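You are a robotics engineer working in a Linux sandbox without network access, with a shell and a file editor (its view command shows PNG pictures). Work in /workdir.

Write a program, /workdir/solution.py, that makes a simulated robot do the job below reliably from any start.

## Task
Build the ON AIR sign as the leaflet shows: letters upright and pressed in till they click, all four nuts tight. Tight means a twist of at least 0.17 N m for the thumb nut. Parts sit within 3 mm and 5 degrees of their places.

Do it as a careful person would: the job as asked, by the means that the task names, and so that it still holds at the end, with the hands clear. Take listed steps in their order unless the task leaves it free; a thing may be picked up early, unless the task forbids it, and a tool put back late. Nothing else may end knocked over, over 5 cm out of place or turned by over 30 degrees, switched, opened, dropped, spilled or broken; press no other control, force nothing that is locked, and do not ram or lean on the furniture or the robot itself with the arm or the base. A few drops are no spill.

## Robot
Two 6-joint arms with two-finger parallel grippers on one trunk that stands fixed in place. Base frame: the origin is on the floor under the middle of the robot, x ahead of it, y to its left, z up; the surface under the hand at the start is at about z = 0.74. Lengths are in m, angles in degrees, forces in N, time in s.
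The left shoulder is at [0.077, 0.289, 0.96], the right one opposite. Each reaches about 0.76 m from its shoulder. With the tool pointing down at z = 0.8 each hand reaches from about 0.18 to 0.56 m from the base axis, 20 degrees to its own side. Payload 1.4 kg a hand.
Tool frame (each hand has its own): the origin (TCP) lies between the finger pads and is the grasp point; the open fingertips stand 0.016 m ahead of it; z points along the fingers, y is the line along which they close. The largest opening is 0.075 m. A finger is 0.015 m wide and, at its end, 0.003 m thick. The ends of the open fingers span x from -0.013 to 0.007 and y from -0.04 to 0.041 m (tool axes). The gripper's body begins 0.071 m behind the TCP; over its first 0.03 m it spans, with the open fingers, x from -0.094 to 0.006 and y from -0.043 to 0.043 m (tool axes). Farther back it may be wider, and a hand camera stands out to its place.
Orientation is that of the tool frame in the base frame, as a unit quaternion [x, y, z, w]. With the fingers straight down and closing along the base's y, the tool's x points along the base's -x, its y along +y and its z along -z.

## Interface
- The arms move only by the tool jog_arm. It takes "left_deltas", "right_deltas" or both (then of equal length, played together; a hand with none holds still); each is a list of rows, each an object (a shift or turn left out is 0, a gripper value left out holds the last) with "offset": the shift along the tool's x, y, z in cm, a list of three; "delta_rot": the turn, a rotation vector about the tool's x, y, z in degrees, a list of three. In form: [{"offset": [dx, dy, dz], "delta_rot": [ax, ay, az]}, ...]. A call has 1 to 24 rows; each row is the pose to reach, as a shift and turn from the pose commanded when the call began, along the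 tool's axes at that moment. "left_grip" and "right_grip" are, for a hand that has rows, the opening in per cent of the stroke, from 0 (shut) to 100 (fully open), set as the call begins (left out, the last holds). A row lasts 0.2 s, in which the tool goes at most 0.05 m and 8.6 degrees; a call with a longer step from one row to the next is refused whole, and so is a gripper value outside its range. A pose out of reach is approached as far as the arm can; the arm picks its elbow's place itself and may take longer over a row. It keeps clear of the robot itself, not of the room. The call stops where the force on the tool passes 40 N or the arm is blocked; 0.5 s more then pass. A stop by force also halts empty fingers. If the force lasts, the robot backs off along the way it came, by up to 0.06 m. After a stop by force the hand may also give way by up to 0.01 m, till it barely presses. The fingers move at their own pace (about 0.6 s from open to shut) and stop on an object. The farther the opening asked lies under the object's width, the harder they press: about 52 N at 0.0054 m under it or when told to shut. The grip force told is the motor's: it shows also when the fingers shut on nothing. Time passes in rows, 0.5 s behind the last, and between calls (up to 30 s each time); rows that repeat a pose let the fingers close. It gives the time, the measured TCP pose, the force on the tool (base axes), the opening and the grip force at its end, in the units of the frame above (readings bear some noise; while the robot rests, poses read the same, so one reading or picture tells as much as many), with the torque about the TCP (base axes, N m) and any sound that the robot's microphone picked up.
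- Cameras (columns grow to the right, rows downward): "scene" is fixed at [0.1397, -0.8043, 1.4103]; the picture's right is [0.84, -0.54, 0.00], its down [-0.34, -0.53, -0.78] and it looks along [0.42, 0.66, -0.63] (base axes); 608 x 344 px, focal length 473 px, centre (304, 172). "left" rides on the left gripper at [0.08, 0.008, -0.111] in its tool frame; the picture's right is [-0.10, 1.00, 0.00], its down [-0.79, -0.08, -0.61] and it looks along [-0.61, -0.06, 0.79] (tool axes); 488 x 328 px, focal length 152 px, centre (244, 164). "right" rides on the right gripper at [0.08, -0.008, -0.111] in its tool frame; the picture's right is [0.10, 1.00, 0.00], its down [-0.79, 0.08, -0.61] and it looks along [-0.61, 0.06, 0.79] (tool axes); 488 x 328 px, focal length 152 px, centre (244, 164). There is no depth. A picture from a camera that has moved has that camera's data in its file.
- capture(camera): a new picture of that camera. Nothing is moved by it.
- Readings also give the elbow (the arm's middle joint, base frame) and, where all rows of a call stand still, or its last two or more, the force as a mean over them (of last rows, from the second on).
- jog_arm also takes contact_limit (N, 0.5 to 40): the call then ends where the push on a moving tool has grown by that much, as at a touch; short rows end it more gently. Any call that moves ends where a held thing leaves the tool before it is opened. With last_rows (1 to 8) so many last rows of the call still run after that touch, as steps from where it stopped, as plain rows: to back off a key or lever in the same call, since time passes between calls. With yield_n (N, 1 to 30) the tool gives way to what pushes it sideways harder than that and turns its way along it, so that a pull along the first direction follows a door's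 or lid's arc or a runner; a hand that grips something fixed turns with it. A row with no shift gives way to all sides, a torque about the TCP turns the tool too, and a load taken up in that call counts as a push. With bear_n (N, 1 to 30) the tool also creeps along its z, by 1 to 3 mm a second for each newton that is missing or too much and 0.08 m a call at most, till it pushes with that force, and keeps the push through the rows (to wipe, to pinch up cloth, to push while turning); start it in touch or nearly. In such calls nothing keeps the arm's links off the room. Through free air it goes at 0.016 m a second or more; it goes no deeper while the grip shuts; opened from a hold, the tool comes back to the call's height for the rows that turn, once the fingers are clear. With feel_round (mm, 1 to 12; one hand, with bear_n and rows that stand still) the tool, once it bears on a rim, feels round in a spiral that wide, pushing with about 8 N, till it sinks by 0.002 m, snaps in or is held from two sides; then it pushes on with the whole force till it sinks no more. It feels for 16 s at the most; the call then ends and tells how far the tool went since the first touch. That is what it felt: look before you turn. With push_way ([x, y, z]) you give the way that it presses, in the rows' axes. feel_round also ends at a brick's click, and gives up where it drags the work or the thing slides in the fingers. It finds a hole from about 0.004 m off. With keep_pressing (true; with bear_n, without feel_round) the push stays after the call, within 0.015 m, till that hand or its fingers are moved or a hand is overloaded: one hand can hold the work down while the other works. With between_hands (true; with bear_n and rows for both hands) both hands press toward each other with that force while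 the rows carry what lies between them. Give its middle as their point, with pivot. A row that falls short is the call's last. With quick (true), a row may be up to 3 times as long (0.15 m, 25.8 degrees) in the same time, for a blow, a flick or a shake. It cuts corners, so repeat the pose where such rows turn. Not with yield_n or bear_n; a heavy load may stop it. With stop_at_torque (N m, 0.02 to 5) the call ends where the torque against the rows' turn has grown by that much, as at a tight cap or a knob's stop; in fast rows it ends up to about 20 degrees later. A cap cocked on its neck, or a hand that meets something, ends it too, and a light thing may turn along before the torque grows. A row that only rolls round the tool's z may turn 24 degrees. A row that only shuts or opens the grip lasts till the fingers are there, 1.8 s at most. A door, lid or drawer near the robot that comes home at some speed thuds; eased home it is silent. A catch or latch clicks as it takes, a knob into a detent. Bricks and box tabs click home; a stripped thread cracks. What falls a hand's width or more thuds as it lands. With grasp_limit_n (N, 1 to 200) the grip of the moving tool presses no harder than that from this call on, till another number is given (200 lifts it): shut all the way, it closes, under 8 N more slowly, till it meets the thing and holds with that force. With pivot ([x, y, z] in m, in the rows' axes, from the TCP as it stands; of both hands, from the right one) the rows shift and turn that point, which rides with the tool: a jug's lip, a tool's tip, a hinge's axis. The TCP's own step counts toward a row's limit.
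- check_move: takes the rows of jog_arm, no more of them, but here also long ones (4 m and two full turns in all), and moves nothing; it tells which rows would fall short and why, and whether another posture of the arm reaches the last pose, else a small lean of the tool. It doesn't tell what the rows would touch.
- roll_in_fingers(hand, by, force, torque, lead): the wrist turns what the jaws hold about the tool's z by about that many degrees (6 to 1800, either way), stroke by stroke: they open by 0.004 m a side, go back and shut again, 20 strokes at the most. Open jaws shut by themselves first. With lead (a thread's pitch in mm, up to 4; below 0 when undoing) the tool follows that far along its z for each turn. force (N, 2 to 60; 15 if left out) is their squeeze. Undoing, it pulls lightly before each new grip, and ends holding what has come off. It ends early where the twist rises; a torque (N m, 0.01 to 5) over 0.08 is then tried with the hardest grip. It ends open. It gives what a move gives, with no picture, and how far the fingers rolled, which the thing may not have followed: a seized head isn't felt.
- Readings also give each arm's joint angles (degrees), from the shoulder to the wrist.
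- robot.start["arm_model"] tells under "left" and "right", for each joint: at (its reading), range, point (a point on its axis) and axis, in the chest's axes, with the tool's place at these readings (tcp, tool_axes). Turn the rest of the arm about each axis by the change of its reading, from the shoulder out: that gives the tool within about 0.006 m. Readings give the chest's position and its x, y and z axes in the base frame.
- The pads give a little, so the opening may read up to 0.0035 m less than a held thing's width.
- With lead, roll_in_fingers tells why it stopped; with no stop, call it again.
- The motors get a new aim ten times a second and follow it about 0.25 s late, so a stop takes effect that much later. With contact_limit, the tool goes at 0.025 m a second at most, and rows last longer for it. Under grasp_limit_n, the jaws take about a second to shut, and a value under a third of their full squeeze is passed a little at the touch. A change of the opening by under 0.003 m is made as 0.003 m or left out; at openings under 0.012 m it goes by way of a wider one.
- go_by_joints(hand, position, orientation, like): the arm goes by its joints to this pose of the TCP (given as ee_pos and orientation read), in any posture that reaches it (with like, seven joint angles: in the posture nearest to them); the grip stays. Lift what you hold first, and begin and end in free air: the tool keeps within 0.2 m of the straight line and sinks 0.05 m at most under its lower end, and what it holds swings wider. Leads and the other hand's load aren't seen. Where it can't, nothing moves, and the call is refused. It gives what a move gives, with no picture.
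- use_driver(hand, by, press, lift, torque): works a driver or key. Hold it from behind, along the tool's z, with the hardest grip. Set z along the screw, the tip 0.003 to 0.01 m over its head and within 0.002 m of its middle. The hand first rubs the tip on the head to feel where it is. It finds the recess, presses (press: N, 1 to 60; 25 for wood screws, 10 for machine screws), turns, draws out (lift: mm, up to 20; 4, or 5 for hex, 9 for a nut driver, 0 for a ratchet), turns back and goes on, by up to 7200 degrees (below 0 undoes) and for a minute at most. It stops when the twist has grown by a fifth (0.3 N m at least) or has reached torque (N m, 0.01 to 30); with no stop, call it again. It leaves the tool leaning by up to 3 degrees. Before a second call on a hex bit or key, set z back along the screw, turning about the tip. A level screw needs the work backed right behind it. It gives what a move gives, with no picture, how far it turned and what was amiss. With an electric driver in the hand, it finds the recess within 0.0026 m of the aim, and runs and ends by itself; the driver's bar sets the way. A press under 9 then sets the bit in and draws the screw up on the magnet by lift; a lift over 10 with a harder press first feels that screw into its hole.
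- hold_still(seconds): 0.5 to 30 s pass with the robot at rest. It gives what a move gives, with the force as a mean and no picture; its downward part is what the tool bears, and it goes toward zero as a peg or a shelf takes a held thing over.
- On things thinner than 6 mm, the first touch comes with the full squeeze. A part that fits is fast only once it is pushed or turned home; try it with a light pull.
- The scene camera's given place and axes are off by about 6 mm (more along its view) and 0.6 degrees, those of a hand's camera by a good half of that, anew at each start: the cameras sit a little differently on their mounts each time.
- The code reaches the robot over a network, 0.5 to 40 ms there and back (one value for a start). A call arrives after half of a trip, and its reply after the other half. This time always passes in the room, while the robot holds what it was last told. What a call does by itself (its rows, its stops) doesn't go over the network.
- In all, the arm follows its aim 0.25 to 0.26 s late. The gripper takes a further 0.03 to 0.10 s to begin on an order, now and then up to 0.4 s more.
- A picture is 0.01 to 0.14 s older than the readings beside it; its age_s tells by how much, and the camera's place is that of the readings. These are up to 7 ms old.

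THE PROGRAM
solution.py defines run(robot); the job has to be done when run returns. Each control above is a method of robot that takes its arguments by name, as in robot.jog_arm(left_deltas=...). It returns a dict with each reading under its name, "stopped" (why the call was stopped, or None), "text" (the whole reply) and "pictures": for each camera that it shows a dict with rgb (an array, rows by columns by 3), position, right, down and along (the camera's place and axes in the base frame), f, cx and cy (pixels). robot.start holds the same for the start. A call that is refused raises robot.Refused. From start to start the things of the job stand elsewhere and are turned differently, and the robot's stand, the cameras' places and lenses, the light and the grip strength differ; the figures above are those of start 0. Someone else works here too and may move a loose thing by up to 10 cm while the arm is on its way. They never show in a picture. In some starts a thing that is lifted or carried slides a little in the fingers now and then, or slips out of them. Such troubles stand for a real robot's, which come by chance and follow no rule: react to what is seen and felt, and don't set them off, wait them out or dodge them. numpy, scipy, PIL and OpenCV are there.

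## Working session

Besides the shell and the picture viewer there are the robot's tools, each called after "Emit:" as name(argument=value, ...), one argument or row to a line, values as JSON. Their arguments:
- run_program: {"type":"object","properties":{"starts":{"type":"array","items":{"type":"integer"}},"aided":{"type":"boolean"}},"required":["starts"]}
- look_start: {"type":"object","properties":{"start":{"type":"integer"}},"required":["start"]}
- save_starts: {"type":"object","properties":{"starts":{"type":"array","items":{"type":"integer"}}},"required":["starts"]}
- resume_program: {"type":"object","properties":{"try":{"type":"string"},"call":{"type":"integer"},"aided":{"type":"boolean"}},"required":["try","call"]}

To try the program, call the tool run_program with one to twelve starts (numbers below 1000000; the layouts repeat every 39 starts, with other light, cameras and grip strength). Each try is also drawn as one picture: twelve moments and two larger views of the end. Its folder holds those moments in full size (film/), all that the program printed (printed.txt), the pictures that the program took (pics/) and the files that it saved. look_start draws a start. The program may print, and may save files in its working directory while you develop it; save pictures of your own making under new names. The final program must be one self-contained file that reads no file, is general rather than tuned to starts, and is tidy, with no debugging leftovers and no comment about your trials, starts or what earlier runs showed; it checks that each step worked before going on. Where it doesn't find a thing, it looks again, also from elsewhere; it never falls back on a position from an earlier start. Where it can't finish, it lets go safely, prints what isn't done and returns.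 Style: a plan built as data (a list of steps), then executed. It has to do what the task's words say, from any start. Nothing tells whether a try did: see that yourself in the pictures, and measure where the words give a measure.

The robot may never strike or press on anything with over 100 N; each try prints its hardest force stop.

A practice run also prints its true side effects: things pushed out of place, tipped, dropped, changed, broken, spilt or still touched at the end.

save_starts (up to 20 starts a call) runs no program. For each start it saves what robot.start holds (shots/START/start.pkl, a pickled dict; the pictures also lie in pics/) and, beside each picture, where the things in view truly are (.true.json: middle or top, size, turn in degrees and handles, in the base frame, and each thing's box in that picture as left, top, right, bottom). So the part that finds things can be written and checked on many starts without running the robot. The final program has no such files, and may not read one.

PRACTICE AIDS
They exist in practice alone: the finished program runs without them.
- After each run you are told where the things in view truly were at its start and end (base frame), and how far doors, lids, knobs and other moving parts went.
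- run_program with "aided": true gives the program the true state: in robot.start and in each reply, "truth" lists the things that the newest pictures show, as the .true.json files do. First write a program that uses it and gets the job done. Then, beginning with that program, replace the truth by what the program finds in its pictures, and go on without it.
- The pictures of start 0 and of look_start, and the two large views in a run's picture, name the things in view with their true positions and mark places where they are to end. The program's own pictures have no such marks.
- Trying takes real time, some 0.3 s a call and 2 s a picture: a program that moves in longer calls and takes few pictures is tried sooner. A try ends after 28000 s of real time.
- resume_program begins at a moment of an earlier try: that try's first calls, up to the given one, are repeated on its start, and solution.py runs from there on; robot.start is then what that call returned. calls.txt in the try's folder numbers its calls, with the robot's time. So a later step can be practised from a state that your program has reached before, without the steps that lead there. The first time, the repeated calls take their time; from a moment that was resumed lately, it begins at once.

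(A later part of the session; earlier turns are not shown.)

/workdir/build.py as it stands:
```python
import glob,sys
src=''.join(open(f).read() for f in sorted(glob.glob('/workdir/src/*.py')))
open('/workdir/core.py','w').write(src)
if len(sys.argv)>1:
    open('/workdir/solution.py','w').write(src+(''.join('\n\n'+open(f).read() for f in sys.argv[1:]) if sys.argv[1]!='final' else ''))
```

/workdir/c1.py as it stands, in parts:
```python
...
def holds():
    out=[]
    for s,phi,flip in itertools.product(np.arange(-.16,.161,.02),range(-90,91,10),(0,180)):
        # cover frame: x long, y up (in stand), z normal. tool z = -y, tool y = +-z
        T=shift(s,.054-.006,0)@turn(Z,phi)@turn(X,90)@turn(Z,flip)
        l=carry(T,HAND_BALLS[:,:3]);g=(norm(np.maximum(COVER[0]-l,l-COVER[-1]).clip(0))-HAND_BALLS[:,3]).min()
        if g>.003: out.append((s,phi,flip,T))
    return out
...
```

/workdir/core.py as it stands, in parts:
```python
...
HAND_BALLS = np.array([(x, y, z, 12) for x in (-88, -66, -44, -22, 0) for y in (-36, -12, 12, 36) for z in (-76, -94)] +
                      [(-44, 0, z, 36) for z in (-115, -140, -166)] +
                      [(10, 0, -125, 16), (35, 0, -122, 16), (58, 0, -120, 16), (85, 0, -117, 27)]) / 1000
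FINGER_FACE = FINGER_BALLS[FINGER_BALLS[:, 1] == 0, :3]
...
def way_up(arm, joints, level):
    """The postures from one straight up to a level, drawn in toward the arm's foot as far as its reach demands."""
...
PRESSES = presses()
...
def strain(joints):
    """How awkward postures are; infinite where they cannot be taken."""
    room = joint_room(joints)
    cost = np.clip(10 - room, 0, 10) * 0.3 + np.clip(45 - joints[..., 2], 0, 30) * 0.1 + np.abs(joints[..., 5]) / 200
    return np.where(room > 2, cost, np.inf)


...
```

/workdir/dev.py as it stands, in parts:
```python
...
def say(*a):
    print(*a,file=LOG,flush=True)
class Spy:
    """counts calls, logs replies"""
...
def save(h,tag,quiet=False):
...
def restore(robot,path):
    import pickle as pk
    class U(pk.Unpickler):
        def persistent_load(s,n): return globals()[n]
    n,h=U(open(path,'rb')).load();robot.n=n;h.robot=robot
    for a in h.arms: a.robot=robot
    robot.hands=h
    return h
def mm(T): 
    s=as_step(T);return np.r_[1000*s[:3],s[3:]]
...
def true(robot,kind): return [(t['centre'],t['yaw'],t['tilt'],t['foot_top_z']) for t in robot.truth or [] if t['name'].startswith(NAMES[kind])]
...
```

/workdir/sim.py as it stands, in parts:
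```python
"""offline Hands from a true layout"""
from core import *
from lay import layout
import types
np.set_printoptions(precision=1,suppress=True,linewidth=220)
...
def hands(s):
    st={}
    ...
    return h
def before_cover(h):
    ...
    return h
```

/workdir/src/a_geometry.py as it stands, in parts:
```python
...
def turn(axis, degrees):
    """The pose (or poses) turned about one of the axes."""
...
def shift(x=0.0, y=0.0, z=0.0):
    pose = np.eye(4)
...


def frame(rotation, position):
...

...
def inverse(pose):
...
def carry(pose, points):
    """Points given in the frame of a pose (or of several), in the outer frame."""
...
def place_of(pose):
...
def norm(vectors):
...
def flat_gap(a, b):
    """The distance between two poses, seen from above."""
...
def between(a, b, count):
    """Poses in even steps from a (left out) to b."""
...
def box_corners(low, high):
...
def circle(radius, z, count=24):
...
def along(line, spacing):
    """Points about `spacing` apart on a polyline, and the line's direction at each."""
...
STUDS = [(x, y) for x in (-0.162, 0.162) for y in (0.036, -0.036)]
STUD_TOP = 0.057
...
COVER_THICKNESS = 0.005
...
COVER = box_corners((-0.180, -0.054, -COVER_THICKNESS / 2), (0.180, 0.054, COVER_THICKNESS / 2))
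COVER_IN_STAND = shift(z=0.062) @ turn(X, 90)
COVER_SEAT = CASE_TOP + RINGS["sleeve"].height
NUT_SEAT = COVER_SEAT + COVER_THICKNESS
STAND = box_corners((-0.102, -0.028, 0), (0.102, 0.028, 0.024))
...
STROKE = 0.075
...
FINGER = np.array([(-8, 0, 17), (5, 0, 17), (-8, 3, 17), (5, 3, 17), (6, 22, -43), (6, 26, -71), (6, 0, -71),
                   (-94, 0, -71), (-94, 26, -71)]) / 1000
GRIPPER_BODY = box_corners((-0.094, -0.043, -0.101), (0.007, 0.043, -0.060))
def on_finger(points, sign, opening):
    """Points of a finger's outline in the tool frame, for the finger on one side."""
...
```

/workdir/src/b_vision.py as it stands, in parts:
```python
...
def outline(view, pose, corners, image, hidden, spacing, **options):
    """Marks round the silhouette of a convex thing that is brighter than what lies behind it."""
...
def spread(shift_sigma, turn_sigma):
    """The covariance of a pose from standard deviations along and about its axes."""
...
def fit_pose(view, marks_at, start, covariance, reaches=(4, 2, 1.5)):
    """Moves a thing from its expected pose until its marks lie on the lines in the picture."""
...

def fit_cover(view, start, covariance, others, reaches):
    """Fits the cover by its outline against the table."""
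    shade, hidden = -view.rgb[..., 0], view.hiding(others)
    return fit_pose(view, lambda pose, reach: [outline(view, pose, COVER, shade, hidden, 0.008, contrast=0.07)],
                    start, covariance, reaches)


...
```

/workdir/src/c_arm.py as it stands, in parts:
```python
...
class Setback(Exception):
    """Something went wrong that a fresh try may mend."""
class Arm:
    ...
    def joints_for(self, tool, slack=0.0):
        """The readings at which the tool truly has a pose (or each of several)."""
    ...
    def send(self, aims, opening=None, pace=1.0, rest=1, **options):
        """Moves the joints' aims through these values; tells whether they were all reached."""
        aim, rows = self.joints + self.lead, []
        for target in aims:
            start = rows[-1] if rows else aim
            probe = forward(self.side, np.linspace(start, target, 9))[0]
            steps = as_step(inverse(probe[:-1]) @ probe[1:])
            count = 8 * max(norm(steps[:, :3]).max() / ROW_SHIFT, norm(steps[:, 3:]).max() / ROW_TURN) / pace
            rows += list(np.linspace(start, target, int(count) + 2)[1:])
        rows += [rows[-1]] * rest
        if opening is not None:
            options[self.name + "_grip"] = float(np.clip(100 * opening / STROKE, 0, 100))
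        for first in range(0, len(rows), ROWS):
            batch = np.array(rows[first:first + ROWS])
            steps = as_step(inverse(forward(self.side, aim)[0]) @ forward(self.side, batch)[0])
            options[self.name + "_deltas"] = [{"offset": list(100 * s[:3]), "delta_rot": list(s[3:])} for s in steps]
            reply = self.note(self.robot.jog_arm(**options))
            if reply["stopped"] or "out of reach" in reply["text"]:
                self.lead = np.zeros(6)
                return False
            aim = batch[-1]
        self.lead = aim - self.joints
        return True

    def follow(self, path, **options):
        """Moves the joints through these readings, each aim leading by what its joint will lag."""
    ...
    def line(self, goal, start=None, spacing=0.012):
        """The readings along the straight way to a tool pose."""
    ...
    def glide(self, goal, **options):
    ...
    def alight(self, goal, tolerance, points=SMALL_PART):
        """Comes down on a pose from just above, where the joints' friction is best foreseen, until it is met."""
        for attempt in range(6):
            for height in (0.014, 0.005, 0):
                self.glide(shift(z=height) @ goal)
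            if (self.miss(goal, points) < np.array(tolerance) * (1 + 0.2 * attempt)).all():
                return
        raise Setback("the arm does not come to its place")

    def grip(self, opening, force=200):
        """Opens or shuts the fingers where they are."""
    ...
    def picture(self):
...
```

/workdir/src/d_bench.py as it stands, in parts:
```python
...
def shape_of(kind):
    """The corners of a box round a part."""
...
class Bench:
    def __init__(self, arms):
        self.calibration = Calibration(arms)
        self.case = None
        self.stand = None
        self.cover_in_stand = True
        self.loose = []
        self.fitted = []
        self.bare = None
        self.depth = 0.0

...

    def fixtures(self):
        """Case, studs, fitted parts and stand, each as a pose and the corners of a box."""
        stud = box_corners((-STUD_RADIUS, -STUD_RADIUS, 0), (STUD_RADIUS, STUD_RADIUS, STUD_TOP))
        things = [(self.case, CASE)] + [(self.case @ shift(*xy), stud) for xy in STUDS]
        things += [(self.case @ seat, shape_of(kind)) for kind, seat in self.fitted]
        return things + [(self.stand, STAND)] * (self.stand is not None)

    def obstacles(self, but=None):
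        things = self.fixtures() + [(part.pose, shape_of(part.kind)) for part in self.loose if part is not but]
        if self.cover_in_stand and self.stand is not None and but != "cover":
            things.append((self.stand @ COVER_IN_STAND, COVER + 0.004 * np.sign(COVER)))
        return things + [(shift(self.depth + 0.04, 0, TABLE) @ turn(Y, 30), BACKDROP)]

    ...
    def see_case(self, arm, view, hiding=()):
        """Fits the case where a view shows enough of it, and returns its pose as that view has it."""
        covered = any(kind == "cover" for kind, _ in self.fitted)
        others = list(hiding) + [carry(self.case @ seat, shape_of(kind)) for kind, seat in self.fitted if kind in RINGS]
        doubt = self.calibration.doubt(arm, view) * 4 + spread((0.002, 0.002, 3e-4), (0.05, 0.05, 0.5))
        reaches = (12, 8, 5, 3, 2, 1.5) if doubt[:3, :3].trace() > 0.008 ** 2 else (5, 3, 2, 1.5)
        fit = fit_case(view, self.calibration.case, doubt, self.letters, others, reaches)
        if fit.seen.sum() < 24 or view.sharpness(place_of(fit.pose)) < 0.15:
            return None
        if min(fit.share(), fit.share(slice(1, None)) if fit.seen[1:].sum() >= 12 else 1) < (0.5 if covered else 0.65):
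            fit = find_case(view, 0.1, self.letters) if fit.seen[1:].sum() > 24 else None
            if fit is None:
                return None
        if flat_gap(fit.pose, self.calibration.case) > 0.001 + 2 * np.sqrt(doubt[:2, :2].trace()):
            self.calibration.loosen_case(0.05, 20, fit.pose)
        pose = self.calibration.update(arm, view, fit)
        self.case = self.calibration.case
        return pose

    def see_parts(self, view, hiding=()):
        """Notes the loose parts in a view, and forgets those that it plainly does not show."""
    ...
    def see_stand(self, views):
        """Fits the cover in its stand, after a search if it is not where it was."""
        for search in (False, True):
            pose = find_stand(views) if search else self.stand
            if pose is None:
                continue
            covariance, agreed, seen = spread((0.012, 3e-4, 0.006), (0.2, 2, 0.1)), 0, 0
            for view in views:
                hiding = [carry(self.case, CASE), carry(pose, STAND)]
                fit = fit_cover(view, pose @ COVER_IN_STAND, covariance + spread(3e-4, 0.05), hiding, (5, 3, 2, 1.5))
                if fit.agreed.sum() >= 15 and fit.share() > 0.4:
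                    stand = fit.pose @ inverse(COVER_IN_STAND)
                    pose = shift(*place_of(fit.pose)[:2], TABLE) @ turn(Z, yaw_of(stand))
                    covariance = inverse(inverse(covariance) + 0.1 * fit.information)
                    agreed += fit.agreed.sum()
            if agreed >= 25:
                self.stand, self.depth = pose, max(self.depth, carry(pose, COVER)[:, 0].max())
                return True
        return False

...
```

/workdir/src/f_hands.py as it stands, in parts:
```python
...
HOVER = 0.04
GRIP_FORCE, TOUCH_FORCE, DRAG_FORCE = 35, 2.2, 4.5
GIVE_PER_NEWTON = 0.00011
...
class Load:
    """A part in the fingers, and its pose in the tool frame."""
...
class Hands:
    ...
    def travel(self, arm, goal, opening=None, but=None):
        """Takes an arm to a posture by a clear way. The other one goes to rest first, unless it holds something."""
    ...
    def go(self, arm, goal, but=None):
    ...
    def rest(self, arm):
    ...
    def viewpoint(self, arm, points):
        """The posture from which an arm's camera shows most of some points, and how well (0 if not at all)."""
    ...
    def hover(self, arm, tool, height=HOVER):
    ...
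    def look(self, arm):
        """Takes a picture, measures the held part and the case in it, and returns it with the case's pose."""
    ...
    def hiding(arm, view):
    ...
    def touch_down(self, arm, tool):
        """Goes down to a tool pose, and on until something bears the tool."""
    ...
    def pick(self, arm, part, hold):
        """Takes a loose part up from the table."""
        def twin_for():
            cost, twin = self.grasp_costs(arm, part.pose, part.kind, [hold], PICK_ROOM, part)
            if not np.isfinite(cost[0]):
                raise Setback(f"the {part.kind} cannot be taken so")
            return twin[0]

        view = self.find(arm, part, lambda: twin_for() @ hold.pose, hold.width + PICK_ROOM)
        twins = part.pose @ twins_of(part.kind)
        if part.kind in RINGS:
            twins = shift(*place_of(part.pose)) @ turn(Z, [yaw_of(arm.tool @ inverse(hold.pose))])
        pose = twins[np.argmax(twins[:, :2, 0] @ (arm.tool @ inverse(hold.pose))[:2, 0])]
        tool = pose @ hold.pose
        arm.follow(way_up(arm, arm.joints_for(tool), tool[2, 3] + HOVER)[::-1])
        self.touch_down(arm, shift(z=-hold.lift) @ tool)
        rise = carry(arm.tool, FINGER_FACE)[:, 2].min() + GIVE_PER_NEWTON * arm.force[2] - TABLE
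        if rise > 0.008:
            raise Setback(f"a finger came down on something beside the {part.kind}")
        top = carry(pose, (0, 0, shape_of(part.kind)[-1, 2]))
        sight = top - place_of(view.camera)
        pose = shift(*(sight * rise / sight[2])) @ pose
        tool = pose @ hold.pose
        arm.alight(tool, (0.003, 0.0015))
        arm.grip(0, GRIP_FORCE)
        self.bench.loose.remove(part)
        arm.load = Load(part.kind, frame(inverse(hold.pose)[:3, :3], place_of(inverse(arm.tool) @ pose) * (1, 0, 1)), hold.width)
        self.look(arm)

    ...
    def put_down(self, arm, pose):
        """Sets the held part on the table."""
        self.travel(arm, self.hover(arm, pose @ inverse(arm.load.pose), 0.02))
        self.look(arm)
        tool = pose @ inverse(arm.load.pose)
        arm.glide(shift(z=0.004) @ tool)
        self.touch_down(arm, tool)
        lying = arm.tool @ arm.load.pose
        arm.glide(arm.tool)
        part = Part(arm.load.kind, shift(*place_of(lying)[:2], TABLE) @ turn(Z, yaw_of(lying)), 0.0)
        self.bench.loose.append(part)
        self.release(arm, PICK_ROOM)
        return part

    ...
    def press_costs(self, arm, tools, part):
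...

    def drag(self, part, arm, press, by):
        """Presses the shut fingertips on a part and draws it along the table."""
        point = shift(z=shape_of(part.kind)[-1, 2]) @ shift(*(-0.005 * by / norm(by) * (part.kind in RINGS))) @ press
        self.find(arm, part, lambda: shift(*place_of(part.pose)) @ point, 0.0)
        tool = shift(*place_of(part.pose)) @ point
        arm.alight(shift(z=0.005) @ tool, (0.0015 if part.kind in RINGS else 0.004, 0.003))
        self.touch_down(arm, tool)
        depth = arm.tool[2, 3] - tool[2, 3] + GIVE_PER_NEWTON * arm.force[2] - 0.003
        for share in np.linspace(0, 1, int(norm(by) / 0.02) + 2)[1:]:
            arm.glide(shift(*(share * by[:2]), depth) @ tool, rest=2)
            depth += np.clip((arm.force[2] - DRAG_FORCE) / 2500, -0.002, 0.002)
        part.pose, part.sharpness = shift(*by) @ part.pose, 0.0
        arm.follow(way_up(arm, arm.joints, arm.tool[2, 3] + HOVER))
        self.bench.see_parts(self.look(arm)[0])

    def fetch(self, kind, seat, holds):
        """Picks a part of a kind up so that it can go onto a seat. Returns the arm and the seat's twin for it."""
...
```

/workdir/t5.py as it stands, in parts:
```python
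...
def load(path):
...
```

View /workdir/v/a.png

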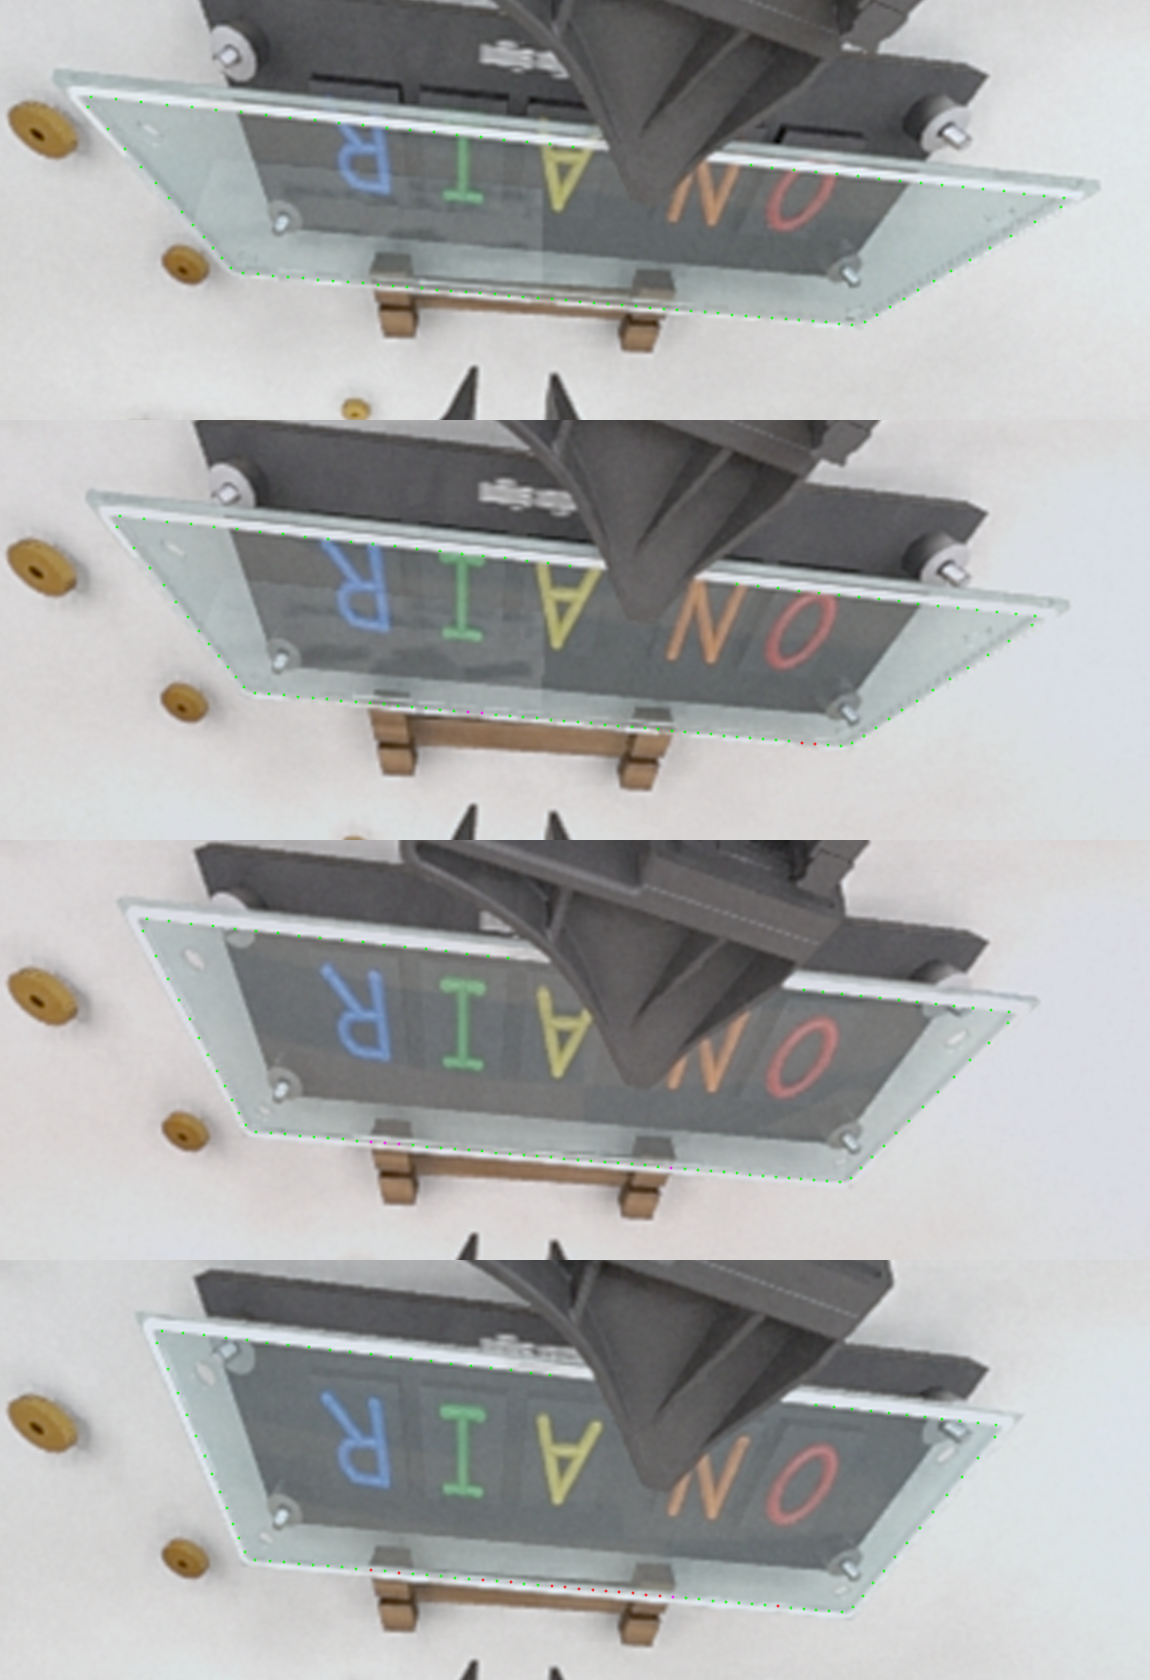

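```bash
cd /workdir; python3 - <<'E'
import re
def sub(f,a,b,n=1):
    s=open(f).read();assert a in s,(f,a);open(f,'w').write(s.replace(a,b) if n==0 else s.replace(a,b,n))
sub('src/a_geometry.py','COVER_IN_STAND = shift(z=0.062) @ turn(X, 90)\n','PANE = box_corners((-0.1755, -0.0495, COVER_THICKNESS / 2), (0.1755, 0.0495, COVER_THICKNESS / 2))[::2]\nCOVER_IN_STAND = shift(z=0.062) @ turn(X, -90)\n')
sub('src/b_vision.py','''def fit_cover(view, start, covariance, others, reaches):
    """Fits the cover by its outline against the table."""
    shade, hidden = -view.rgb[..., 0], view.hiding(others)
    return fit_pose(view, lambda pose, reach: [outline(view, pose, COVER, shade, hidden, 0.008, contrast=0.07)],
                    start, covariance, reaches)
''','''def fit_cover(view, corners, start, covariance, others, reaches):
    """Fits the cover by its outline against the table, or by its pane against its white border."""
    shade, hidden = -view.rgb[..., 0], view.hiding(others)
    return fit_pose(view, lambda pose, reach: [outline(view, pose, corners, shade, hidden, 0.008, contrast=0.07)],
                    start, covariance, reaches)
''')
sub('src/d_bench.py','fit = fit_cover(view, pose @ COVER_IN_STAND,','fit = fit_cover(view, COVER, pose @ COVER_IN_STAND,')
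sub('src/d_bench.py','''    def fixtures(self):
        """Case, studs, fitted parts and stand, each as a pose and the corners of a box."""''','''    def fixtures(self, but=None):
        """Case, studs, fitted parts and stand, each as a pose and the corners of a box."""''')
sub('src/d_bench.py','''        things += [(self.case @ seat, shape_of(kind)) for kind, seat in self.fitted]
''','''        things += [(self.case @ seat, shape_of(kind)) for kind, seat in self.fitted]
        if self.cover is not None and but != "cover":
            things.append((self.case @ self.cover, COVER))
''')
sub('src/d_bench.py','things = self.fixtures() + [(part.pose','things = self.fixtures(but) + [(part.pose')
sub('src/d_bench.py','''        self.cover_in_stand = True
''','''        self.cover_in_stand = True
        self.cover = None
''')
sub('src/d_bench.py','''        covered = any(kind == "cover" for kind, _ in self.fitted)
''','''        covered = not self.cover_in_stand
''')
sub('src/c_arm.py','''        """Comes down on a pose from just above, where the joints' friction is best foreseen, until it is met."""''','''        """Comes down on a pose from just above, where the joints' friction is best foreseen; tells whether it was met."""''')
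sub('src/c_arm.py','''                return
        raise Setback("the arm does not come to its place")
''','''                return True
        return False
''')
sub('src/f_hands.py','''        arm.alight(tool, (0.003, 0.0015))
''','''        if not arm.alight(tool, (0.003, 0.0015)):
            raise Setback("the arm does not come to its place")
''')
s=open('src/f_hands.py').read()
a=s.index('        self.touch_down(arm, tool)\n        depth = arm.tool');b=s.index('        self.bench.see_parts(self.look(arm)[0])\n\n    def fetch')
s=s[:a]+'''        self.rub(arm, tool, np.linspace(0, by[:2], int(norm(by) / 0.02) + 2)[1:])
        part.pose, part.sharpness = shift(*by) @ part.pose, 0.0
'''+s[b:]
s=s.replace('''    def drag(self, part, arm, press, by):''','''    def rub(self, arm, tool, shifts):
        """Presses the shut fingertips on what lies at a tool pose, draws it through these level shifts and lifts them."""
        self.touch_down(arm, tool)
        tool = shift(z=GIVE_PER_NEWTON * arm.force[2]) @ arm.tool
        depth = 0.003
        for by in shifts:
            arm.glide(shift(*by, -depth) @ tool, rest=2)
            depth = min(depth + np.clip((DRAG_FORCE - arm.force[2]) / 2500, -0.002, 0.002), 0.007)
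        arm.follow(way_up(arm, arm.joints, arm.tool[2, 3] + HOVER))

    def drag(self, part, arm, press, by):''')
s=s.replace('''        """Presses the shut fingertips on a part and draws it along the table."""''','''        """Draws a part along the table."""''')
open('src/f_hands.py','w').write(s)
E
cat > src/g_cover.py <<'E'


# ---------------------------------------------------------------------------------------------
# The cover: pinched by its top edge, leant on the far studs, let down on a finger, rubbed home
# ---------------------------------------------------------------------------------------------

COVER_BITE = 0.025
COVER_OPENING = 0.036
COVER_RIM = along(COVER[[1, 3, 7, 5, 1]], 0.02)[0]
HOLES = np.array([(x, y, -COVER_THICKNESS / 2) for x, y in STUDS])
LEANS, TILTS = np.array([0, 4, 8, 12, 16, 20, 25]), np.array([8, 12, 16, 20, 24, 28, 32])


def cover_holds():
    """Tool poses on the cover's top edge that keep the hand's body off it, and how much each strains the pinch."""
    poses, costs = [], []
    for x, slant, flip in itertools.product(np.arange(-0.12, 0.121, 0.02), range(-80, 81, 10), (0, 180)):
        pose = turn(Z, slant) @ turn(X, -90) @ turn(Z, flip)
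        pose = shift(x, COVER[0, 1] + COVER_BITE - carry(pose, FINGER_FACE)[:, 1].max()) @ pose
        balls = carry(pose, HAND_BALLS[:, :3])
        if (norm((np.abs(balls) - COVER[-1]).clip(0)) - HAND_BALLS[:, 3]).min() > 0.004 and pose[1, 3] > COVER[0, 1] - 0.002:
            poses.append(pose)
            costs.append((x / 0.04) ** 2 + abs(slant) / 40)
    return np.array(poses), np.array(costs)


def facing(pose):
    """A pose, or its twin, with the y axis pointing away from the robot."""
    return pose @ turn(Z, 180 * (pose[0, 1] < 0))


def tipped_cover(stand, lean):
    """The cover's pose (or poses) when its stand is tipped toward the robot."""
    return facing(stand) @ shift(y=STAND[0, 1]) @ turn(X, lean) @ shift(y=-STAND[0, 1]) @ COVER_IN_STAND


def leaning_cover(case, tilt):
    """The cover's pose (or poses) with its far holes over the far studs and its near edge raised."""
    far = STUDS[0][1]
    return facing(case) @ shift(0, far, STUD_TOP) @ turn(X, -tilt) @ shift(0, -far, COVER_THICKNESS / 2)


def letting_down(case, hold, tilt, steeper):
    """The tool's poses when, with open jaws, the lower finger has let the cover down flat, has sunk from
    under it, and has been drawn out while turning `steeper`."""
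    flat, near = leaning_cover(case, 0), np.array([0, COVER[0, 1], COVER[0, 2]])
    edge = flat @ shift(*near) @ turn(X, -tilt)
    opened = shift(z=(STROKE - COVER_THICKNESS) / 2) @ shift(*-near) @ hold
    tip = shift(z=-0.008) @ edge @ shift(y=COVER_BITE)
    out = shift(*(-(COVER_BITE * np.cos(np.radians(tilt)) + 0.007) * flat[:3, 1])) @ tip @ turn(X, -steeper)
    return edge @ opened, shift(z=-0.008) @ edge @ opened, out @ shift(y=-COVER_BITE) @ opened


def cover_costs(hands, arm, tools, opening):
    """How awkward and how tight tool poses at the cover are."""
    joints = arm.joints_for(tools)
    costs = strain(joints)
    reached = np.isfinite(costs)
    if reached.any():
        gaps = hands.gaps(arm, joints[reached], opening, "cover")
        costs[reached] += np.where(gaps > 0.001, 200 * (0.012 - gaps).clip(0), np.inf)
    return costs


def laying_ways(hands, arm, holds):
    """For each hold, the cost of laying the cover with it, the tilt and how much steeper the hand leaves."""
    case, steepers = hands.bench.case, np.array([0, 12, 24, 36])
    lean = cover_costs(hands, arm, leaning_cover(case, TILTS)[:, None] @ holds, COVER_THICKNESS) + (TILTS[:, None] / 16) ** 3
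    costs = np.full((len(TILTS), len(steepers), len(holds)), np.inf)
    for index, tilt in enumerate(TILTS):
        useful = np.isfinite(lean[index])
        if useful.any():
            ways = np.array([letting_down(case, holds[useful], tilt, steeper) for steeper in steepers])
            sunk, out = (cover_costs(hands, arm, tools, STROKE) for tools in (ways[0, 1], ways[:, 2]))
            costs[index][:, useful] = lean[index, useful] + 0.5 * (sunk + out) + steepers[:, None] / 24
    tilt, steeper = np.unravel_index(costs.reshape(-1, len(holds)).argmin(axis=0), costs.shape[:2])
    return costs.min(axis=(0, 1)), TILTS[tilt], steepers[steeper]


def taking_way(hands):
    """The arm that takes the cover, its hold, and how far it has to tip the stand to reach."""
    (holds, hold_costs), ways = cover_holds(), []
    for arm in hands.arms:
        pinched = tipped_cover(hands.bench.stand, LEANS)[:, None] @ holds
        met = pinched.copy()
        met[..., :3, 3] = place_of(pinched[0])
        take = cover_costs(hands, arm, met, COVER_OPENING) + (LEANS[:, None] / 6) ** 1.5
        take += 0.5 * strain(arm.joints_for(shift(-0.006, 0, 0.025) @ met))
        useful = np.flatnonzero(np.isfinite(take.min(axis=0)))
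        if len(useful):
            costs = take.min(axis=0)[useful] + hold_costs[useful] + laying_ways(hands, arm, holds[useful])[0]
            best = useful[costs.argmin()]
            ways.append((costs.min(), arm, holds[best], LEANS[take[:, best].argmin()]))
    cost, *way = min(ways, key=lambda way: way[0], default=[np.inf])
    if not np.isfinite(cost):
        raise Setback("the cover cannot be reached")
    return way


def watch(hands, points, arms):
    """The best picture that one of these arms can take of some points, and that arm."""
    (joints, quality), arm = max(((hands.viewpoint(arm, points), arm) for arm in arms), key=lambda pair: pair[0][1])
    if not quality:
        raise Setback("there is no place to look from")
    hands.go(arm, joints)
    return arm.picture(), arm


def see_cover(hands, view, arm, expected):
    """The pose of the cover, over the case or on it, in the case's frame. `expected` is in that frame too."""
    other = hands.other(arm)
    hand = [carry(other.tool, shape) for shape in [on_finger(FINGER, sign, other.opening) for sign in (-1, 1)] + [GRIPPER_BODY]]
    case = hands.bench.see_case(arm, view, hand)
    case = hands.bench.case if case is None else case
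    fits = [fit_cover(view, PANE, case @ expected, spread(0.008, (5, 2, 3)), hand, reaches)
            for reaches in ((5, 3, 2, 1.5), (12, 8, 5, 3, 2, 1.5))]
    fit = max(fits, key=lambda fit: fit.agreed.sum())
    if fit.agreed.sum() < 35 or fit.share() < 0.6:
        raise Setback("the cover is not seen where it should be")
    return inverse(case) @ fit.pose


def take_cover(hands):
    """Pinches the cover by its top edge and draws it out of its stand."""
    bench = hands.bench
    arm, hold, lean = taking_way(hands)
    pinched = tipped_cover(bench.stand, lean) @ hold
    met = frame(pinched[:3, :3], place_of(tipped_cover(bench.stand, 0) @ hold))
    above = way_up(arm, arm.joints_for(met), met[2, 3] + 0.04)
    hands.travel(arm, above[-1], COVER_OPENING)
    before = bench.stand
    if not bench.see_stand([watch(hands, carry(before @ COVER_IN_STAND, COVER_RIM), [hands.other(arm)])[0]]):
        raise Setback("the cover is not where it was")
    if flat_gap(before, bench.stand) > 0.008:
        raise Setback("the cover has been moved")
    hands.rest(hands.other(arm))
    arm.follow(above[::-1])
    arm.follow(arm.line(pinched), opening=0, rest=3, grasp_limit_n=200)
    if not 0.001 < arm.opening < 0.008:
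        raise Setback("the cover is not in the fingers")
    arm.load, bench.cover_in_stand = Load("cover", inverse(hold), COVER_THICKNESS), False
    arm.follow(way_up(arm, arm.joints, arm.tool[2, 3] + 0.035))
    return arm


def lay_cover(hands, arm):
    """Leans the held cover on the far studs, opens the jaws to let it down, and draws the lower finger out."""
    bench, watcher = hands.bench, hands.other(arm)

    def way():
        hold = inverse(arm.load.pose)
        cost, tilt, steeper = (value[0] for value in laying_ways(hands, arm, hold[None]))
        if not np.isfinite(cost):
            raise Setback("the cover cannot be laid so")
        return leaning_cover(bench.case, tilt) @ hold, letting_down(bench.case, hold, tilt, steeper)

    hands.travel(arm, arm.joints_for(shift(z=0.022) @ way()[0]))
    view = watch(hands, carry(arm.tool @ arm.load.pose, COVER_RIM), [watcher])[0]
    for height in (0.014, 0.006):
        cover = see_cover(hands, view, watcher, inverse(bench.case) @ arm.tool @ arm.load.pose)
        arm.load.pose = inverse(arm.tool) @ bench.case @ cover
        leaning, (flat, sunk, out) = way()
        arm.alight(shift(z=height) @ leaning, (0.0015, 0.003), carry(arm.load.pose, HOLES))
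        view = watcher.picture()
    arm.glide(shift(z=-0.002) @ leaning)
    for share, pose in zip((1 / 3, 2 / 3, 1), between(leaning, flat, 3)):
        arm.glide(pose, opening=COVER_THICKNESS + share * (STROKE - COVER_THICKNESS))
    arm.load, bench.cover = None, inverse(bench.case) @ leaning_cover(bench.case, 0)
    arm.glide(sunk)
    arm.glide(out)
    arm.follow(way_up(arm, arm.joints, arm.tool[2, 3] + 0.05))


def seat_cover(hands):
    """Rubs the cover along with a fingertip wherever it still lies on a stud, until its holes have dropped over all."""
    bench = hands.bench
    for attempt in range(8):
        for arm in hands.arms:
            hands.rest(arm)
        view, arm = watch(hands, carry(bench.case @ bench.cover, COVER_RIM), hands.arms)
        bench.cover = see_cover(hands, view, arm, bench.cover)
        holes = carry(bench.cover, HOLES)
        heights, errors = holes[:, 2] - COVER_SEAT, np.sign(holes[:, :2]) * STUDS[-2] - holes[:, :2]
        if heights.max() < 0.003 and norm(errors).max() < 0.004:
            return
        raised = heights > heights.max() - 0.005
        if raised.all():
            raised = holes[:, 0] * (-1) ** attempt > 0
        spot = carry(bench.case @ bench.cover, (*HOLES[raised, :2].mean(axis=0) * (0.82, 0.6), COVER_THICKNESS / 2))
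        by = bench.case[:2, :2] @ errors[raised].mean(axis=0)
        tools = shift(*spot) @ PRESSES
        costs = [hands.press_costs(arm, tools, "cover") + np.degrees(np.arccos(-PRESSES[:, 2, 2])) / 30 for arm in hands.arms]
        side, index = np.unravel_index(np.argmin(costs), np.shape(costs))
        arm, tool = hands.arms[side], tools[index]
        hands.travel(arm, hands.hover(arm, tool, 0.02), 0.0)
        arm.glide(shift(z=0.005) @ tool)
        way = np.linspace(0, by * (1 + 0.0015 / norm(by)), int(norm(by) / 0.004) + 2)[1:]
        hands.rub(arm, tool, np.vstack([way, by + circle(0.003, 0, 5)[:, :2], by]))
    raise Setback("the cover does not drop over the studs")
E
cat > c8.py <<'E'
from sim import *
import sys,time
for s in (map(int,sys.argv[1:]) if sys.argv[1:] else range(39)):
    h=before_cover(hands(s));t=time.time()
    try:
        arm,hold,lean=taking_way(h);c,tilt,st=laying_ways(h,arm,hold[None])
        print(s,arm.name,'x %.0f bite %.0f slant %.0f'%(1e3*hold[0,3],1e3*(hold[1,3]+.054),np.degrees(np.arctan2(-hold[0,2],hold[1,2]))),'xdir %.0f'%hold[0,0],'lean',lean,'tilt',tilt,st,c,'%.1fs'%(time.time()-t))
    except Setback as e: print(s,e)
E
python3 build.py; python3 c8.py
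```

```text
0 right x 0 bite 8 slant 20 xdir -1 lean 16 tilt [24] [0] [5.3] 0.5s
1 left x 0 bite 8 slant -0 xdir -1 lean 0 tilt [24] [12] [5.] 0.4s
2 right x 0 bite 8 slant -10 xdir 1 lean 0 tilt [28] [12] [6.8] 0.3s
3 left x -20 bite 7 slant -30 xdir -1 lean 0 tilt [20] [12] [3.5] 0.4s
4 left x -20 bite 7 slant -10 xdir -1 lean 0 tilt [28] [12] [6.8] 0.3s
5 right x 0 bite 8 slant -0 xdir 1 lean 0 tilt [28] [12] [7.3] 0.3s
6 left x -20 bite 8 slant -20 xdir 1 lean 20 tilt [16] [0] [3.4] 0.2s
7 right x 20 bite 8 slant 20 xdir -1 lean 8 tilt [20] [0] [3.9] 0.4s
8 left x -20 bite 7 slant -30 xdir -1 lean 0 tilt [20] [12] [3.8] 0.4s
9 right x 0 bite 7 slant 10 xdir 1 lean 8 tilt [20] [12] [3.8] 0.4s
10 left x 0 bite 7 slant -30 xdir -1 lean 8 tilt [20] [0] [3.4] 0.5s
11 left x -20 bite 7 slant -30 xdir -1 lean 4 tilt [24] [12] [5.1] 0.4s
12 right x 0 bite 7 slant 10 xdir 1 lean 0 tilt [28] [12] [7.] 0.3s
13 right x -20 bite 8 slant 20 xdir -1 lean 16 tilt [20] [12] [4.] 0.4s
14 left x -60 bite 8 slant -40 xdir -1 lean 4 tilt [20] [0] [3.4] 0.4s
15 right x 0 bite 7 slant 30 xdir 1 lean 4 tilt [24] [0] [4.8] 0.4s
16 left x -20 bite 7 slant -30 xdir -1 lean 0 tilt [24] [0] [4.6] 0.4s
17 left x 0 bite 8 slant -30 xdir 1 lean 4 tilt [24] [12] [5.6] 0.5s
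18 right x 40 bite 7 slant 10 xdir 1 lean 4 tilt [20] [12] [4.] 0.4s
19 right x 20 bite 7 slant 30 xdir 1 lean 12 tilt [16] [12] [2.8] 0.4s
20 right x 80 bite 11 slant 60 xdir 1 lean 12 tilt [20] [0] [3.6] 0.3s
21 left x -60 bite 8 slant -40 xdir -1 lean 8 tilt [24] [12] [5.3] 0.2s
22 right x 0 bite 7 slant 30 xdir 1 lean 0 tilt [20] [12] [4.2] 0.4s
23 right x 20 bite 7 slant 20 xdir 1 lean 16 tilt [20] [0] [3.1] 0.4s
24 right x -40 bite 7 slant 20 xdir 1 lean 4 tilt [32] [24] [10.1] 0.3s
25 right x 0 bite 7 slant 10 xdir 1 lean 20 tilt [20] [0] [3.4] 0.4s
26 left x -80 bite 9 slant -50 xdir -1 lean 0 tilt [20] [12] [4.] 0.4s
27 left x -20 bite 7 slant -20 xdir -1 lean 0 tilt [28] [12] [6.7] 0.3s
28 left x -20 bite 7 slant -30 xdir -1 lean 4 tilt [20] [12] [3.6] 0.4s
29 left x -20 bite 7 slant -20 xdir -1 lean 0 tilt [20] [12] [3.8] 0.4s
30 left x 0 bite 7 slant -30 xdir -1 lean 12 tilt [20] [0] [3.4] 0.5s
31 right x 20 bite 7 slant 10 xdir 1 lean 0 tilt [28] [12] [7.4] 0.3s
32 right x -20 bite 8 slant -20 xdir 1 lean 0 tilt [28] [12] [6.3] 0.3s
33 left x -20 bite 8 slant -30 xdir 1 lean 12 tilt [24] [0] [5.3] 0.4s
34 left x -20 bite 7 slant -10 xdir -1 lean 4 tilt [24] [12] [5.2] 0.4s
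35 right x 20 bite 7 slant 20 xdir 1 lean 20 tilt [28] [12] [7.5] 0.1s
36 right x 0 bite 8 slant -0 xdir 1 lean 0 tilt [28] [12] [7.] 0.3s
37 right x -20 bite 7 slant 20 xdir 1 lean 12 tilt [20] [0] [2.7] 0.4s
38 right x -20 bite 7 slant 30 xdir 1 lean 12 tilt [24] [12] [4.9] 0.3s
```

```bash
cd /workdir; cat > xc.py <<'E'
def ctrue(robot):
    c=true(robot,'case');t=true(robot,'cover');st=[(x['centre'],x['yaw'],x['tilt']) for x in robot.truth or [] if x['name']=='cover stand']
    return ('TRUE cover',t[0] if t else '','case',c[0][:2] if c else '', st)
_sc=see_cover
def see_cover(hands,view,arm,expected):
    r=_sc(hands,view,arm,expected);say('COVER',arm.name,mm(r),'holes z',1000*(carry(r,HOLES)[:,2]-COVER_SEAT),*ctrue(hands.robot));return r
_tw=taking_way
def taking_way(hands):
    r=_tw(hands);say('TAKE',r[0].name,mm(r[1]),r[2]);return r
E
cat > x7.py <<'E'
def run(robot):
    robot=Spy(robot);h=restore(robot,'/workdir/runs/034_start4/ck/end.pkl');h.bench.cover=None
    arm=take_cover(h);save(h,'taken');lay_cover(h,arm);save(h,'laid');seat_cover(h);save(h,'seated')
E
python3 build.py dev.py xc.py x7.py
```

```text
(no output)
```

Emit:
resume_program(
  try="034_start4",
  call=357,
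  aided=true,
)

```text
start 4: the program ran to its end; ended at 566 s after 41 calls; force stops 0; side effects: none; picture: runs/036_start4/film.png
truly, at the start (base frame, m): sign case middle [0.37, 0.048, 0.768], turned -90.0 degrees; spacer sleeve middle [0.57, -0.164, 0.75], turned -127.0 degrees; spacer sleeve middle [0.24, -0.082, 0.75], turned -135.0 degrees; spacer sleeve middle [0.554, -0.11, 0.75], turned 138.0 degrees; spacer sleeve middle [0.489, -0.334, 0.75], turned -36.0 degrees; clear cover middle [0.481, 0.023, 0.802], turned -88.0 degrees; red letter tile middle [0.284, 0.444, 0.749], turned 63.0 degrees; orange letter tile middle [0.226, 0.134, 0.749], turned -59.0 degrees; yellow letter tile middle [0.584, 0.132, 0.749], turned 50.0 degrees; green letter tile middle [0.401, 0.443, 0.749], turned -87.0 degrees; blue letter tile middle [0.274, 0.284, 0.749], turned 135.0 degrees; thumb nut middle [0.466, -0.208, 0.747], turned -131.0 degrees; thumb nut middle [0.609, -0.118, 0.747], turned -109.0 degrees; thumb nut middle [0.302, -0.238, 0.747], turned 102.0 degrees; thumb nut middle [0.388, -0.248, 0.747], turned 20.0 degrees; cover stand middle [0.481, 0.023, 0.752], turned -88.0 degrees
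truly, at the end (base frame, m): sign case middle [0.37, 0.048, 0.768], turned -90.0 degrees; spacer sleeve middle [0.406, -0.114, 0.771], turned 61.0 degrees; spacer sleeve middle [0.404, 0.21, 0.771], turned -158.0 degrees; spacer sleeve middle [0.335, -0.115, 0.771], turned -102.0 degrees; spacer sleeve middle [0.332, 0.209, 0.771], turned 58.0 degrees; clear cover middle [0.37, 0.048, 0.783], turned -90.0 degrees; red letter tile middle [0.369, 0.164, 0.766], turned 91.0 degrees; orange letter tile middle [0.369, 0.112, 0.766], turned -89.0 degrees; yellow letter tile middle [0.37, 0.036, 0.766], turned -89.0 degrees; green letter tile middle [0.37, -0.016, 0.766], turned 90.0 degrees; blue letter tile middle [0.371, -0.068, 0.766], turned -89.0 degrees; thumb nut middle [0.466, -0.208, 0.747], turned -131.0 degrees; thumb nut middle [0.609, -0.118, 0.747], turned -109.0 degrees; thumb nut middle [0.302, -0.238, 0.747], turned 102.0 degrees; thumb nut middle [0.388, -0.248, 0.747], turned 20.0 degrees; cover stand middle [0.479, 0.024, 0.752], turned -88.0 degrees
```

```bash
cd /workdir; cut -c1-250 runs/036_start4/log.txt | grep -v capture
```

```text
TAKE left [-20.   -46.78   0.    10.68 122.05 122.05] 0
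  #358 505.1 jog_ l n=16  [487.2  39.5 889.7] F [-3.77, 1.67, -0.63] w 0.0358 
  #359 508.3 jog_ r n=13  [ 542.4 -162.6  902.8] F [-0.7, 0.07, -0.55] w 0.023 
  #361 511.4 jog_ r n=13  [ 275.7 -424.8  927.6] F [0.91, -0.44, 0.23] w 0.023 
  #362 513.3 jog_ l n=7  [487.3  38.7 847.1] F [1.5, -0.8, 1.1] w 0.0358 
  #363 514.8 jog_ l n=5 {'grasp_limit_n': 200, 'left_grip': 0.0} [484.3  38.  847.7] F [1.54, -1.19, 0.14] w 0.0048 
  #364 516.3 jog_ l n=5  [482.7  41.3 881.8] F [-3.1, 1.3, -2.0] w 0.0048 
CHECKPOINT taken 364
  #365 520.4 jog_ l n=17  [326.9  58.1 857.9] F [-0.3, -0.5, -1.6] w 0.0048 
  #366 523.7 jog_ r n=14  [371.6 -51.7 940.2] F [-1.69, -1.37, -0.59] w 0.023 
COVER right [  2.52  -2.8   92.07 -29.33   1.2   -0.65] holes z [33.03 68.3  27.48 62.76] TRUE cover ([0.367, 0.046, 0.831], -90.0, 151, [0.799, 0.862]) case ([0.37, 0.048, 0.768], -90.0) [([0.479, 0.024, 0.752], -88.0, 0)]
  #368 525.1 jog_ l n=4  [334.8  60.3 871. ] F [-0.2, -1.1, -3.2] w 0.0048 
  #369 526.2 jog_ l n=3  [334.7  63.8 857. ] F [-0.6, -1.0, -1.7] w 0.0048 
  #370 527.4 jog_ l n=3  [335.8  60.3 856.8] F [-0.9, 0.0, -1.2] w 0.0048 
  #371 528.7 jog_ l n=4  [335.2  59.9 869.3] F [0.5, -0.1, -3.7] w 0.0048 
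  #372 529.8 jog_ l n=3  [334.1  62.3 858.8] F [1.1, 0.8, -0.9] w 0.0048 
  #373 530.9 jog_ l n=3  [335.4  59.2 855. ] F [-0.2, 1.0, -0.6] w 0.0048 
  #374 532.2 jog_ l n=4  [335.5  58.8 874.1] F [0.7, -0.5, -3.9] w 0.0048 
  #375 533.5 jog_ l n=4  [331.3  65.1 853.6] F [0.1, -0.6, -0.9] w 0.0048 
  #376 534.6 jog_ l n=3  [335.9  58.2 856.2] F [-0.8, 0.8, -1.8] w 0.0048 
  #377 535.9 jog_ l n=4  [332.9  63.3 868.6] F [0.6, -0.6, -2.6] w 0.0048 
  #378 537.0 jog_ l n=3  [336.1  60.2 859.3] F [-0.3, 1.3, -1.8] w 0.0048 
  #379 538.1 jog_ l n=3  [334.4  61.1 854.5] F [-0.1, -0.3, -1.0] w 0.0048 
COVER right [  0.73   4.89  90.29 -28.61  -0.03   0.08] holes z [28.83 63.3  28.89 63.37] TRUE cover ([0.374, 0.047, 0.829], -89.0, 152, [0.8, 0.857]) case ([0.37, 0.048, 0.768], -90.0) [([0.479, 0.024, 0.752], -88.0, 0)]
  #381 539.4 jog_ l n=3  [334.1  61.8 860. ] F [0.3, -1.1, -3.8] w 0.0048 
  #382 540.5 jog_ l n=3  [336.4  61.5 851. ] F [-1.3, 0.4, -2.1] w 0.0048 
  #383 541.6 jog_ l n=3  [334.5  63.7 844.2] F [-0.2, -0.5, -1.7] w 0.0048 
  #384 542.9 jog_ l n=4  [335.2  59.4 863.5] F [0.0, -0.1, -4.0] w 0.0048 
  #385 544.2 jog_ l n=4  [332.4  61.6 848.4] F [0.5, 0.4, -1.3] w 0.0048 
  #386 545.3 jog_ l n=3  [334.   62.  845.3] F [0.2, -1.3, -1.4] w 0.0048 
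  #388 546.4 jog_ l n=3  [334.9  59.8 839. ] F [0.2, 1.9, -0.9] w 0.0048 
  #389 547.5 jog_ l n=3 {'left_grip': 37.77777777777778} [335.9  59.7 838.3] F [-0.9, -0.5, -0.7] w 0.0288 
  #390 548.6 jog_ l n=3 {'left_grip': 68.88888888888889} [339.5  60.4 834.6] F [-0.8, 1.6, -0.1] w 0.0519 
  #391 549.7 jog_ l n=3 {'left_grip': 100.0} [341.   62.4 830.1] F [-0.5, -0.4, -0.1] w 0.0749 
  #392 550.8 jog_ l n=3  [341.3  60.9 820.4] F [-1.3, 0.8, 0.1] w 0.0749 
  #393 552.1 jog_ l n=4  [323.6  56.9 824.5] F [0.6, 0.1, -1.3] w 0.0749 
  #394 554.0 jog_ l n=7  [323.8  58.9 872.9] F [1.3, -0.6, -2.0] w 0.0749 
CHECKPOINT laid 394
  #395 558.3 jog_ l n=19  [273.2 423.  932.5] F [0.01, -0.09, -0.59] w 0.0749 
  #396 561.6 jog_ r n=14  [ 272.8 -426.6  931.4] F [1.09, -0.28, 0.07] w 0.023 
  #397 565.6 jog_ r n=17  [367.7  25.4 944.4] F [-2.05, -2.02, -0.79] w 0.023 
COVER right [ 0.11  0.14 43.86 -0.64 -0.14 -0.39] holes z [-1.44 -0.63 -0.64  0.17] TRUE cover ([0.37, 0.048, 0.783], -90.0, 180, [0.781, 0.786]) case ([0.37, 0.048, 0.768], -90.0) [([0.479, 0.024, 0.752], -88.0, 0)]
CHECKPOINT seated 398
```

```bash
cd /workdir; cat > x7.py <<'E'
_lc=leaning_cover
def leaning_cover(case,tilt): return _lc(case@shift(.006,.004)@turn(Z,1.2),tilt)
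def run(robot):
    robot=Spy(robot);h=restore(robot,'/workdir/runs/036_start4/ck/taken.pkl');arm=h.arms[0]
    lay_cover(h,arm);save(h,'laid');seat_cover(h);save(h,'seated')
E
python3 build.py dev.py xc.py x7.py
```

```text
(no output)
```

Emit:
resume_program(
  try="036_start4",
  call=364,
  aided=true,
)

```text
start 4: the program crashed; ended at 555 s after 30 calls; force stops 0; side effects: none; picture: runs/037_start4/film.png
truly, at the start (base frame, m): sign case middle [0.37, 0.048, 0.768], turned -90.0 degrees; spacer sleeve middle [0.57, -0.164, 0.75], turned -127.0 degrees; spacer sleeve middle [0.24, -0.082, 0.75], turned -135.0 degrees; spacer sleeve middle [0.554, -0.11, 0.75], turned 138.0 degrees; spacer sleeve middle [0.489, -0.334, 0.75], turned -36.0 degrees; clear cover middle [0.481, 0.023, 0.802], turned -88.0 degrees; red letter tile middle [0.284, 0.444, 0.749], turned 63.0 degrees; orange letter tile middle [0.226, 0.134, 0.749], turned -59.0 degrees; yellow letter tile middle [0.584, 0.132, 0.749], turned 50.0 degrees; green letter tile middle [0.401, 0.443, 0.749], turned -87.0 degrees; blue letter tile middle [0.274, 0.284, 0.749], turned 135.0 degrees; thumb nut middle [0.466, -0.208, 0.747], turned -131.0 degrees; thumb nut middle [0.609, -0.118, 0.747], turned -109.0 degrees; thumb nut middle [0.302, -0.238, 0.747], turned 102.0 degrees; thumb nut middle [0.388, -0.248, 0.747], turned 20.0 degrees; cover stand middle [0.481, 0.023, 0.752], turned -88.0 degrees
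truly, at the end (base frame, m): sign case middle [0.37, 0.048, 0.768], turned -90.0 degrees; spacer sleeve middle [0.406, -0.114, 0.771], turned 61.0 degrees; spacer sleeve middle [0.404, 0.21, 0.771], turned -158.0 degrees; spacer sleeve middle [0.335, -0.115, 0.771], turned -102.0 degrees; spacer sleeve middle [0.332, 0.209, 0.771], turned 58.0 degrees; clear cover middle [0.38, 0.04, 0.799], turned -88.0 degrees; red letter tile middle [0.369, 0.164, 0.766], turned 91.0 degrees; orange letter tile middle [0.369, 0.112, 0.766], turned -89.0 degrees; yellow letter tile middle [0.37, 0.036, 0.766], turned -89.0 degrees; green letter tile middle [0.37, -0.016, 0.766], turned 90.0 degrees; blue letter tile middle [0.371, -0.068, 0.766], turned -89.0 degrees; thumb nut middle [0.466, -0.208, 0.747], turned -131.0 degrees; thumb nut middle [0.609, -0.118, 0.747], turned -109.0 degrees; thumb nut middle [0.302, -0.238, 0.747], turned 102.0 degrees; thumb nut middle [0.388, -0.248, 0.747], turned 20.0 degrees; cover stand middle [0.479, 0.024, 0.752], turned -88.0 degrees
Traceback (most recent call last):
  File "solution.py", line 1893, in run
    lay_cover(h,arm);save(h,'laid');seat_cover(h);save(h,'seated')
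                                    ~~~~~~~~~~^^^
  File "solution.py", line 1753, in seat_cover
    hands.rest(arm)
    ~~~~~~~~~~^^^^^
  File "solution.py", line 1298, in rest
    self.go(arm, goal)
    ~~~~~~~^^^^^^^^^^^
  File "solution.py", line 1291, in go
    raise Setback("no clear way")
<run_path>.Setback: no clear way
```

```bash
cd /workdir; cut -c1-250 runs/037_start4/log.txt | grep -v capture | awk '/CHECKPOINT laid/{p=1} p||/COVER/'; cat runs/037_start4/printed.txt | tail
```

```text
COVER right [  8.83   0.28  89.29 -24.93   0.69   0.28] holes z [31.92 62.26 27.79 58.13] TRUE cover ([0.37, 0.039, 0.829], -89.0, 155, [0.801, 0.857]) case ([0.37, 0.048, 0.768], -90.0) [([0.479, 0.024, 0.752], -88.0, 0)]
COVER right [  5.36   8.16  87.73 -24.16  -0.41   1.17] holes z [28.28 57.75 29.14 58.61] TRUE cover ([0.377, 0.043, 0.828], -88.0, 156, [0.803, 0.852]) case ([0.37, 0.048, 0.768], -90.0) [([0.479, 0.024, 0.752], -88.0, 0)]
CHECKPOINT laid 394
                                    ~~~~~~~~~~^^^
  File "solution.py", line 1753, in seat_cover
    hands.rest(arm)
    ~~~~~~~~~~^^^^^
  File "solution.py", line 1298, in rest
    self.go(arm, goal)
    ~~~~~~~^^^^^^^^^^^
  File "solution.py", line 1291, in go
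    raise Setback("no clear way")
<run_path>.Setback: no clear way
```

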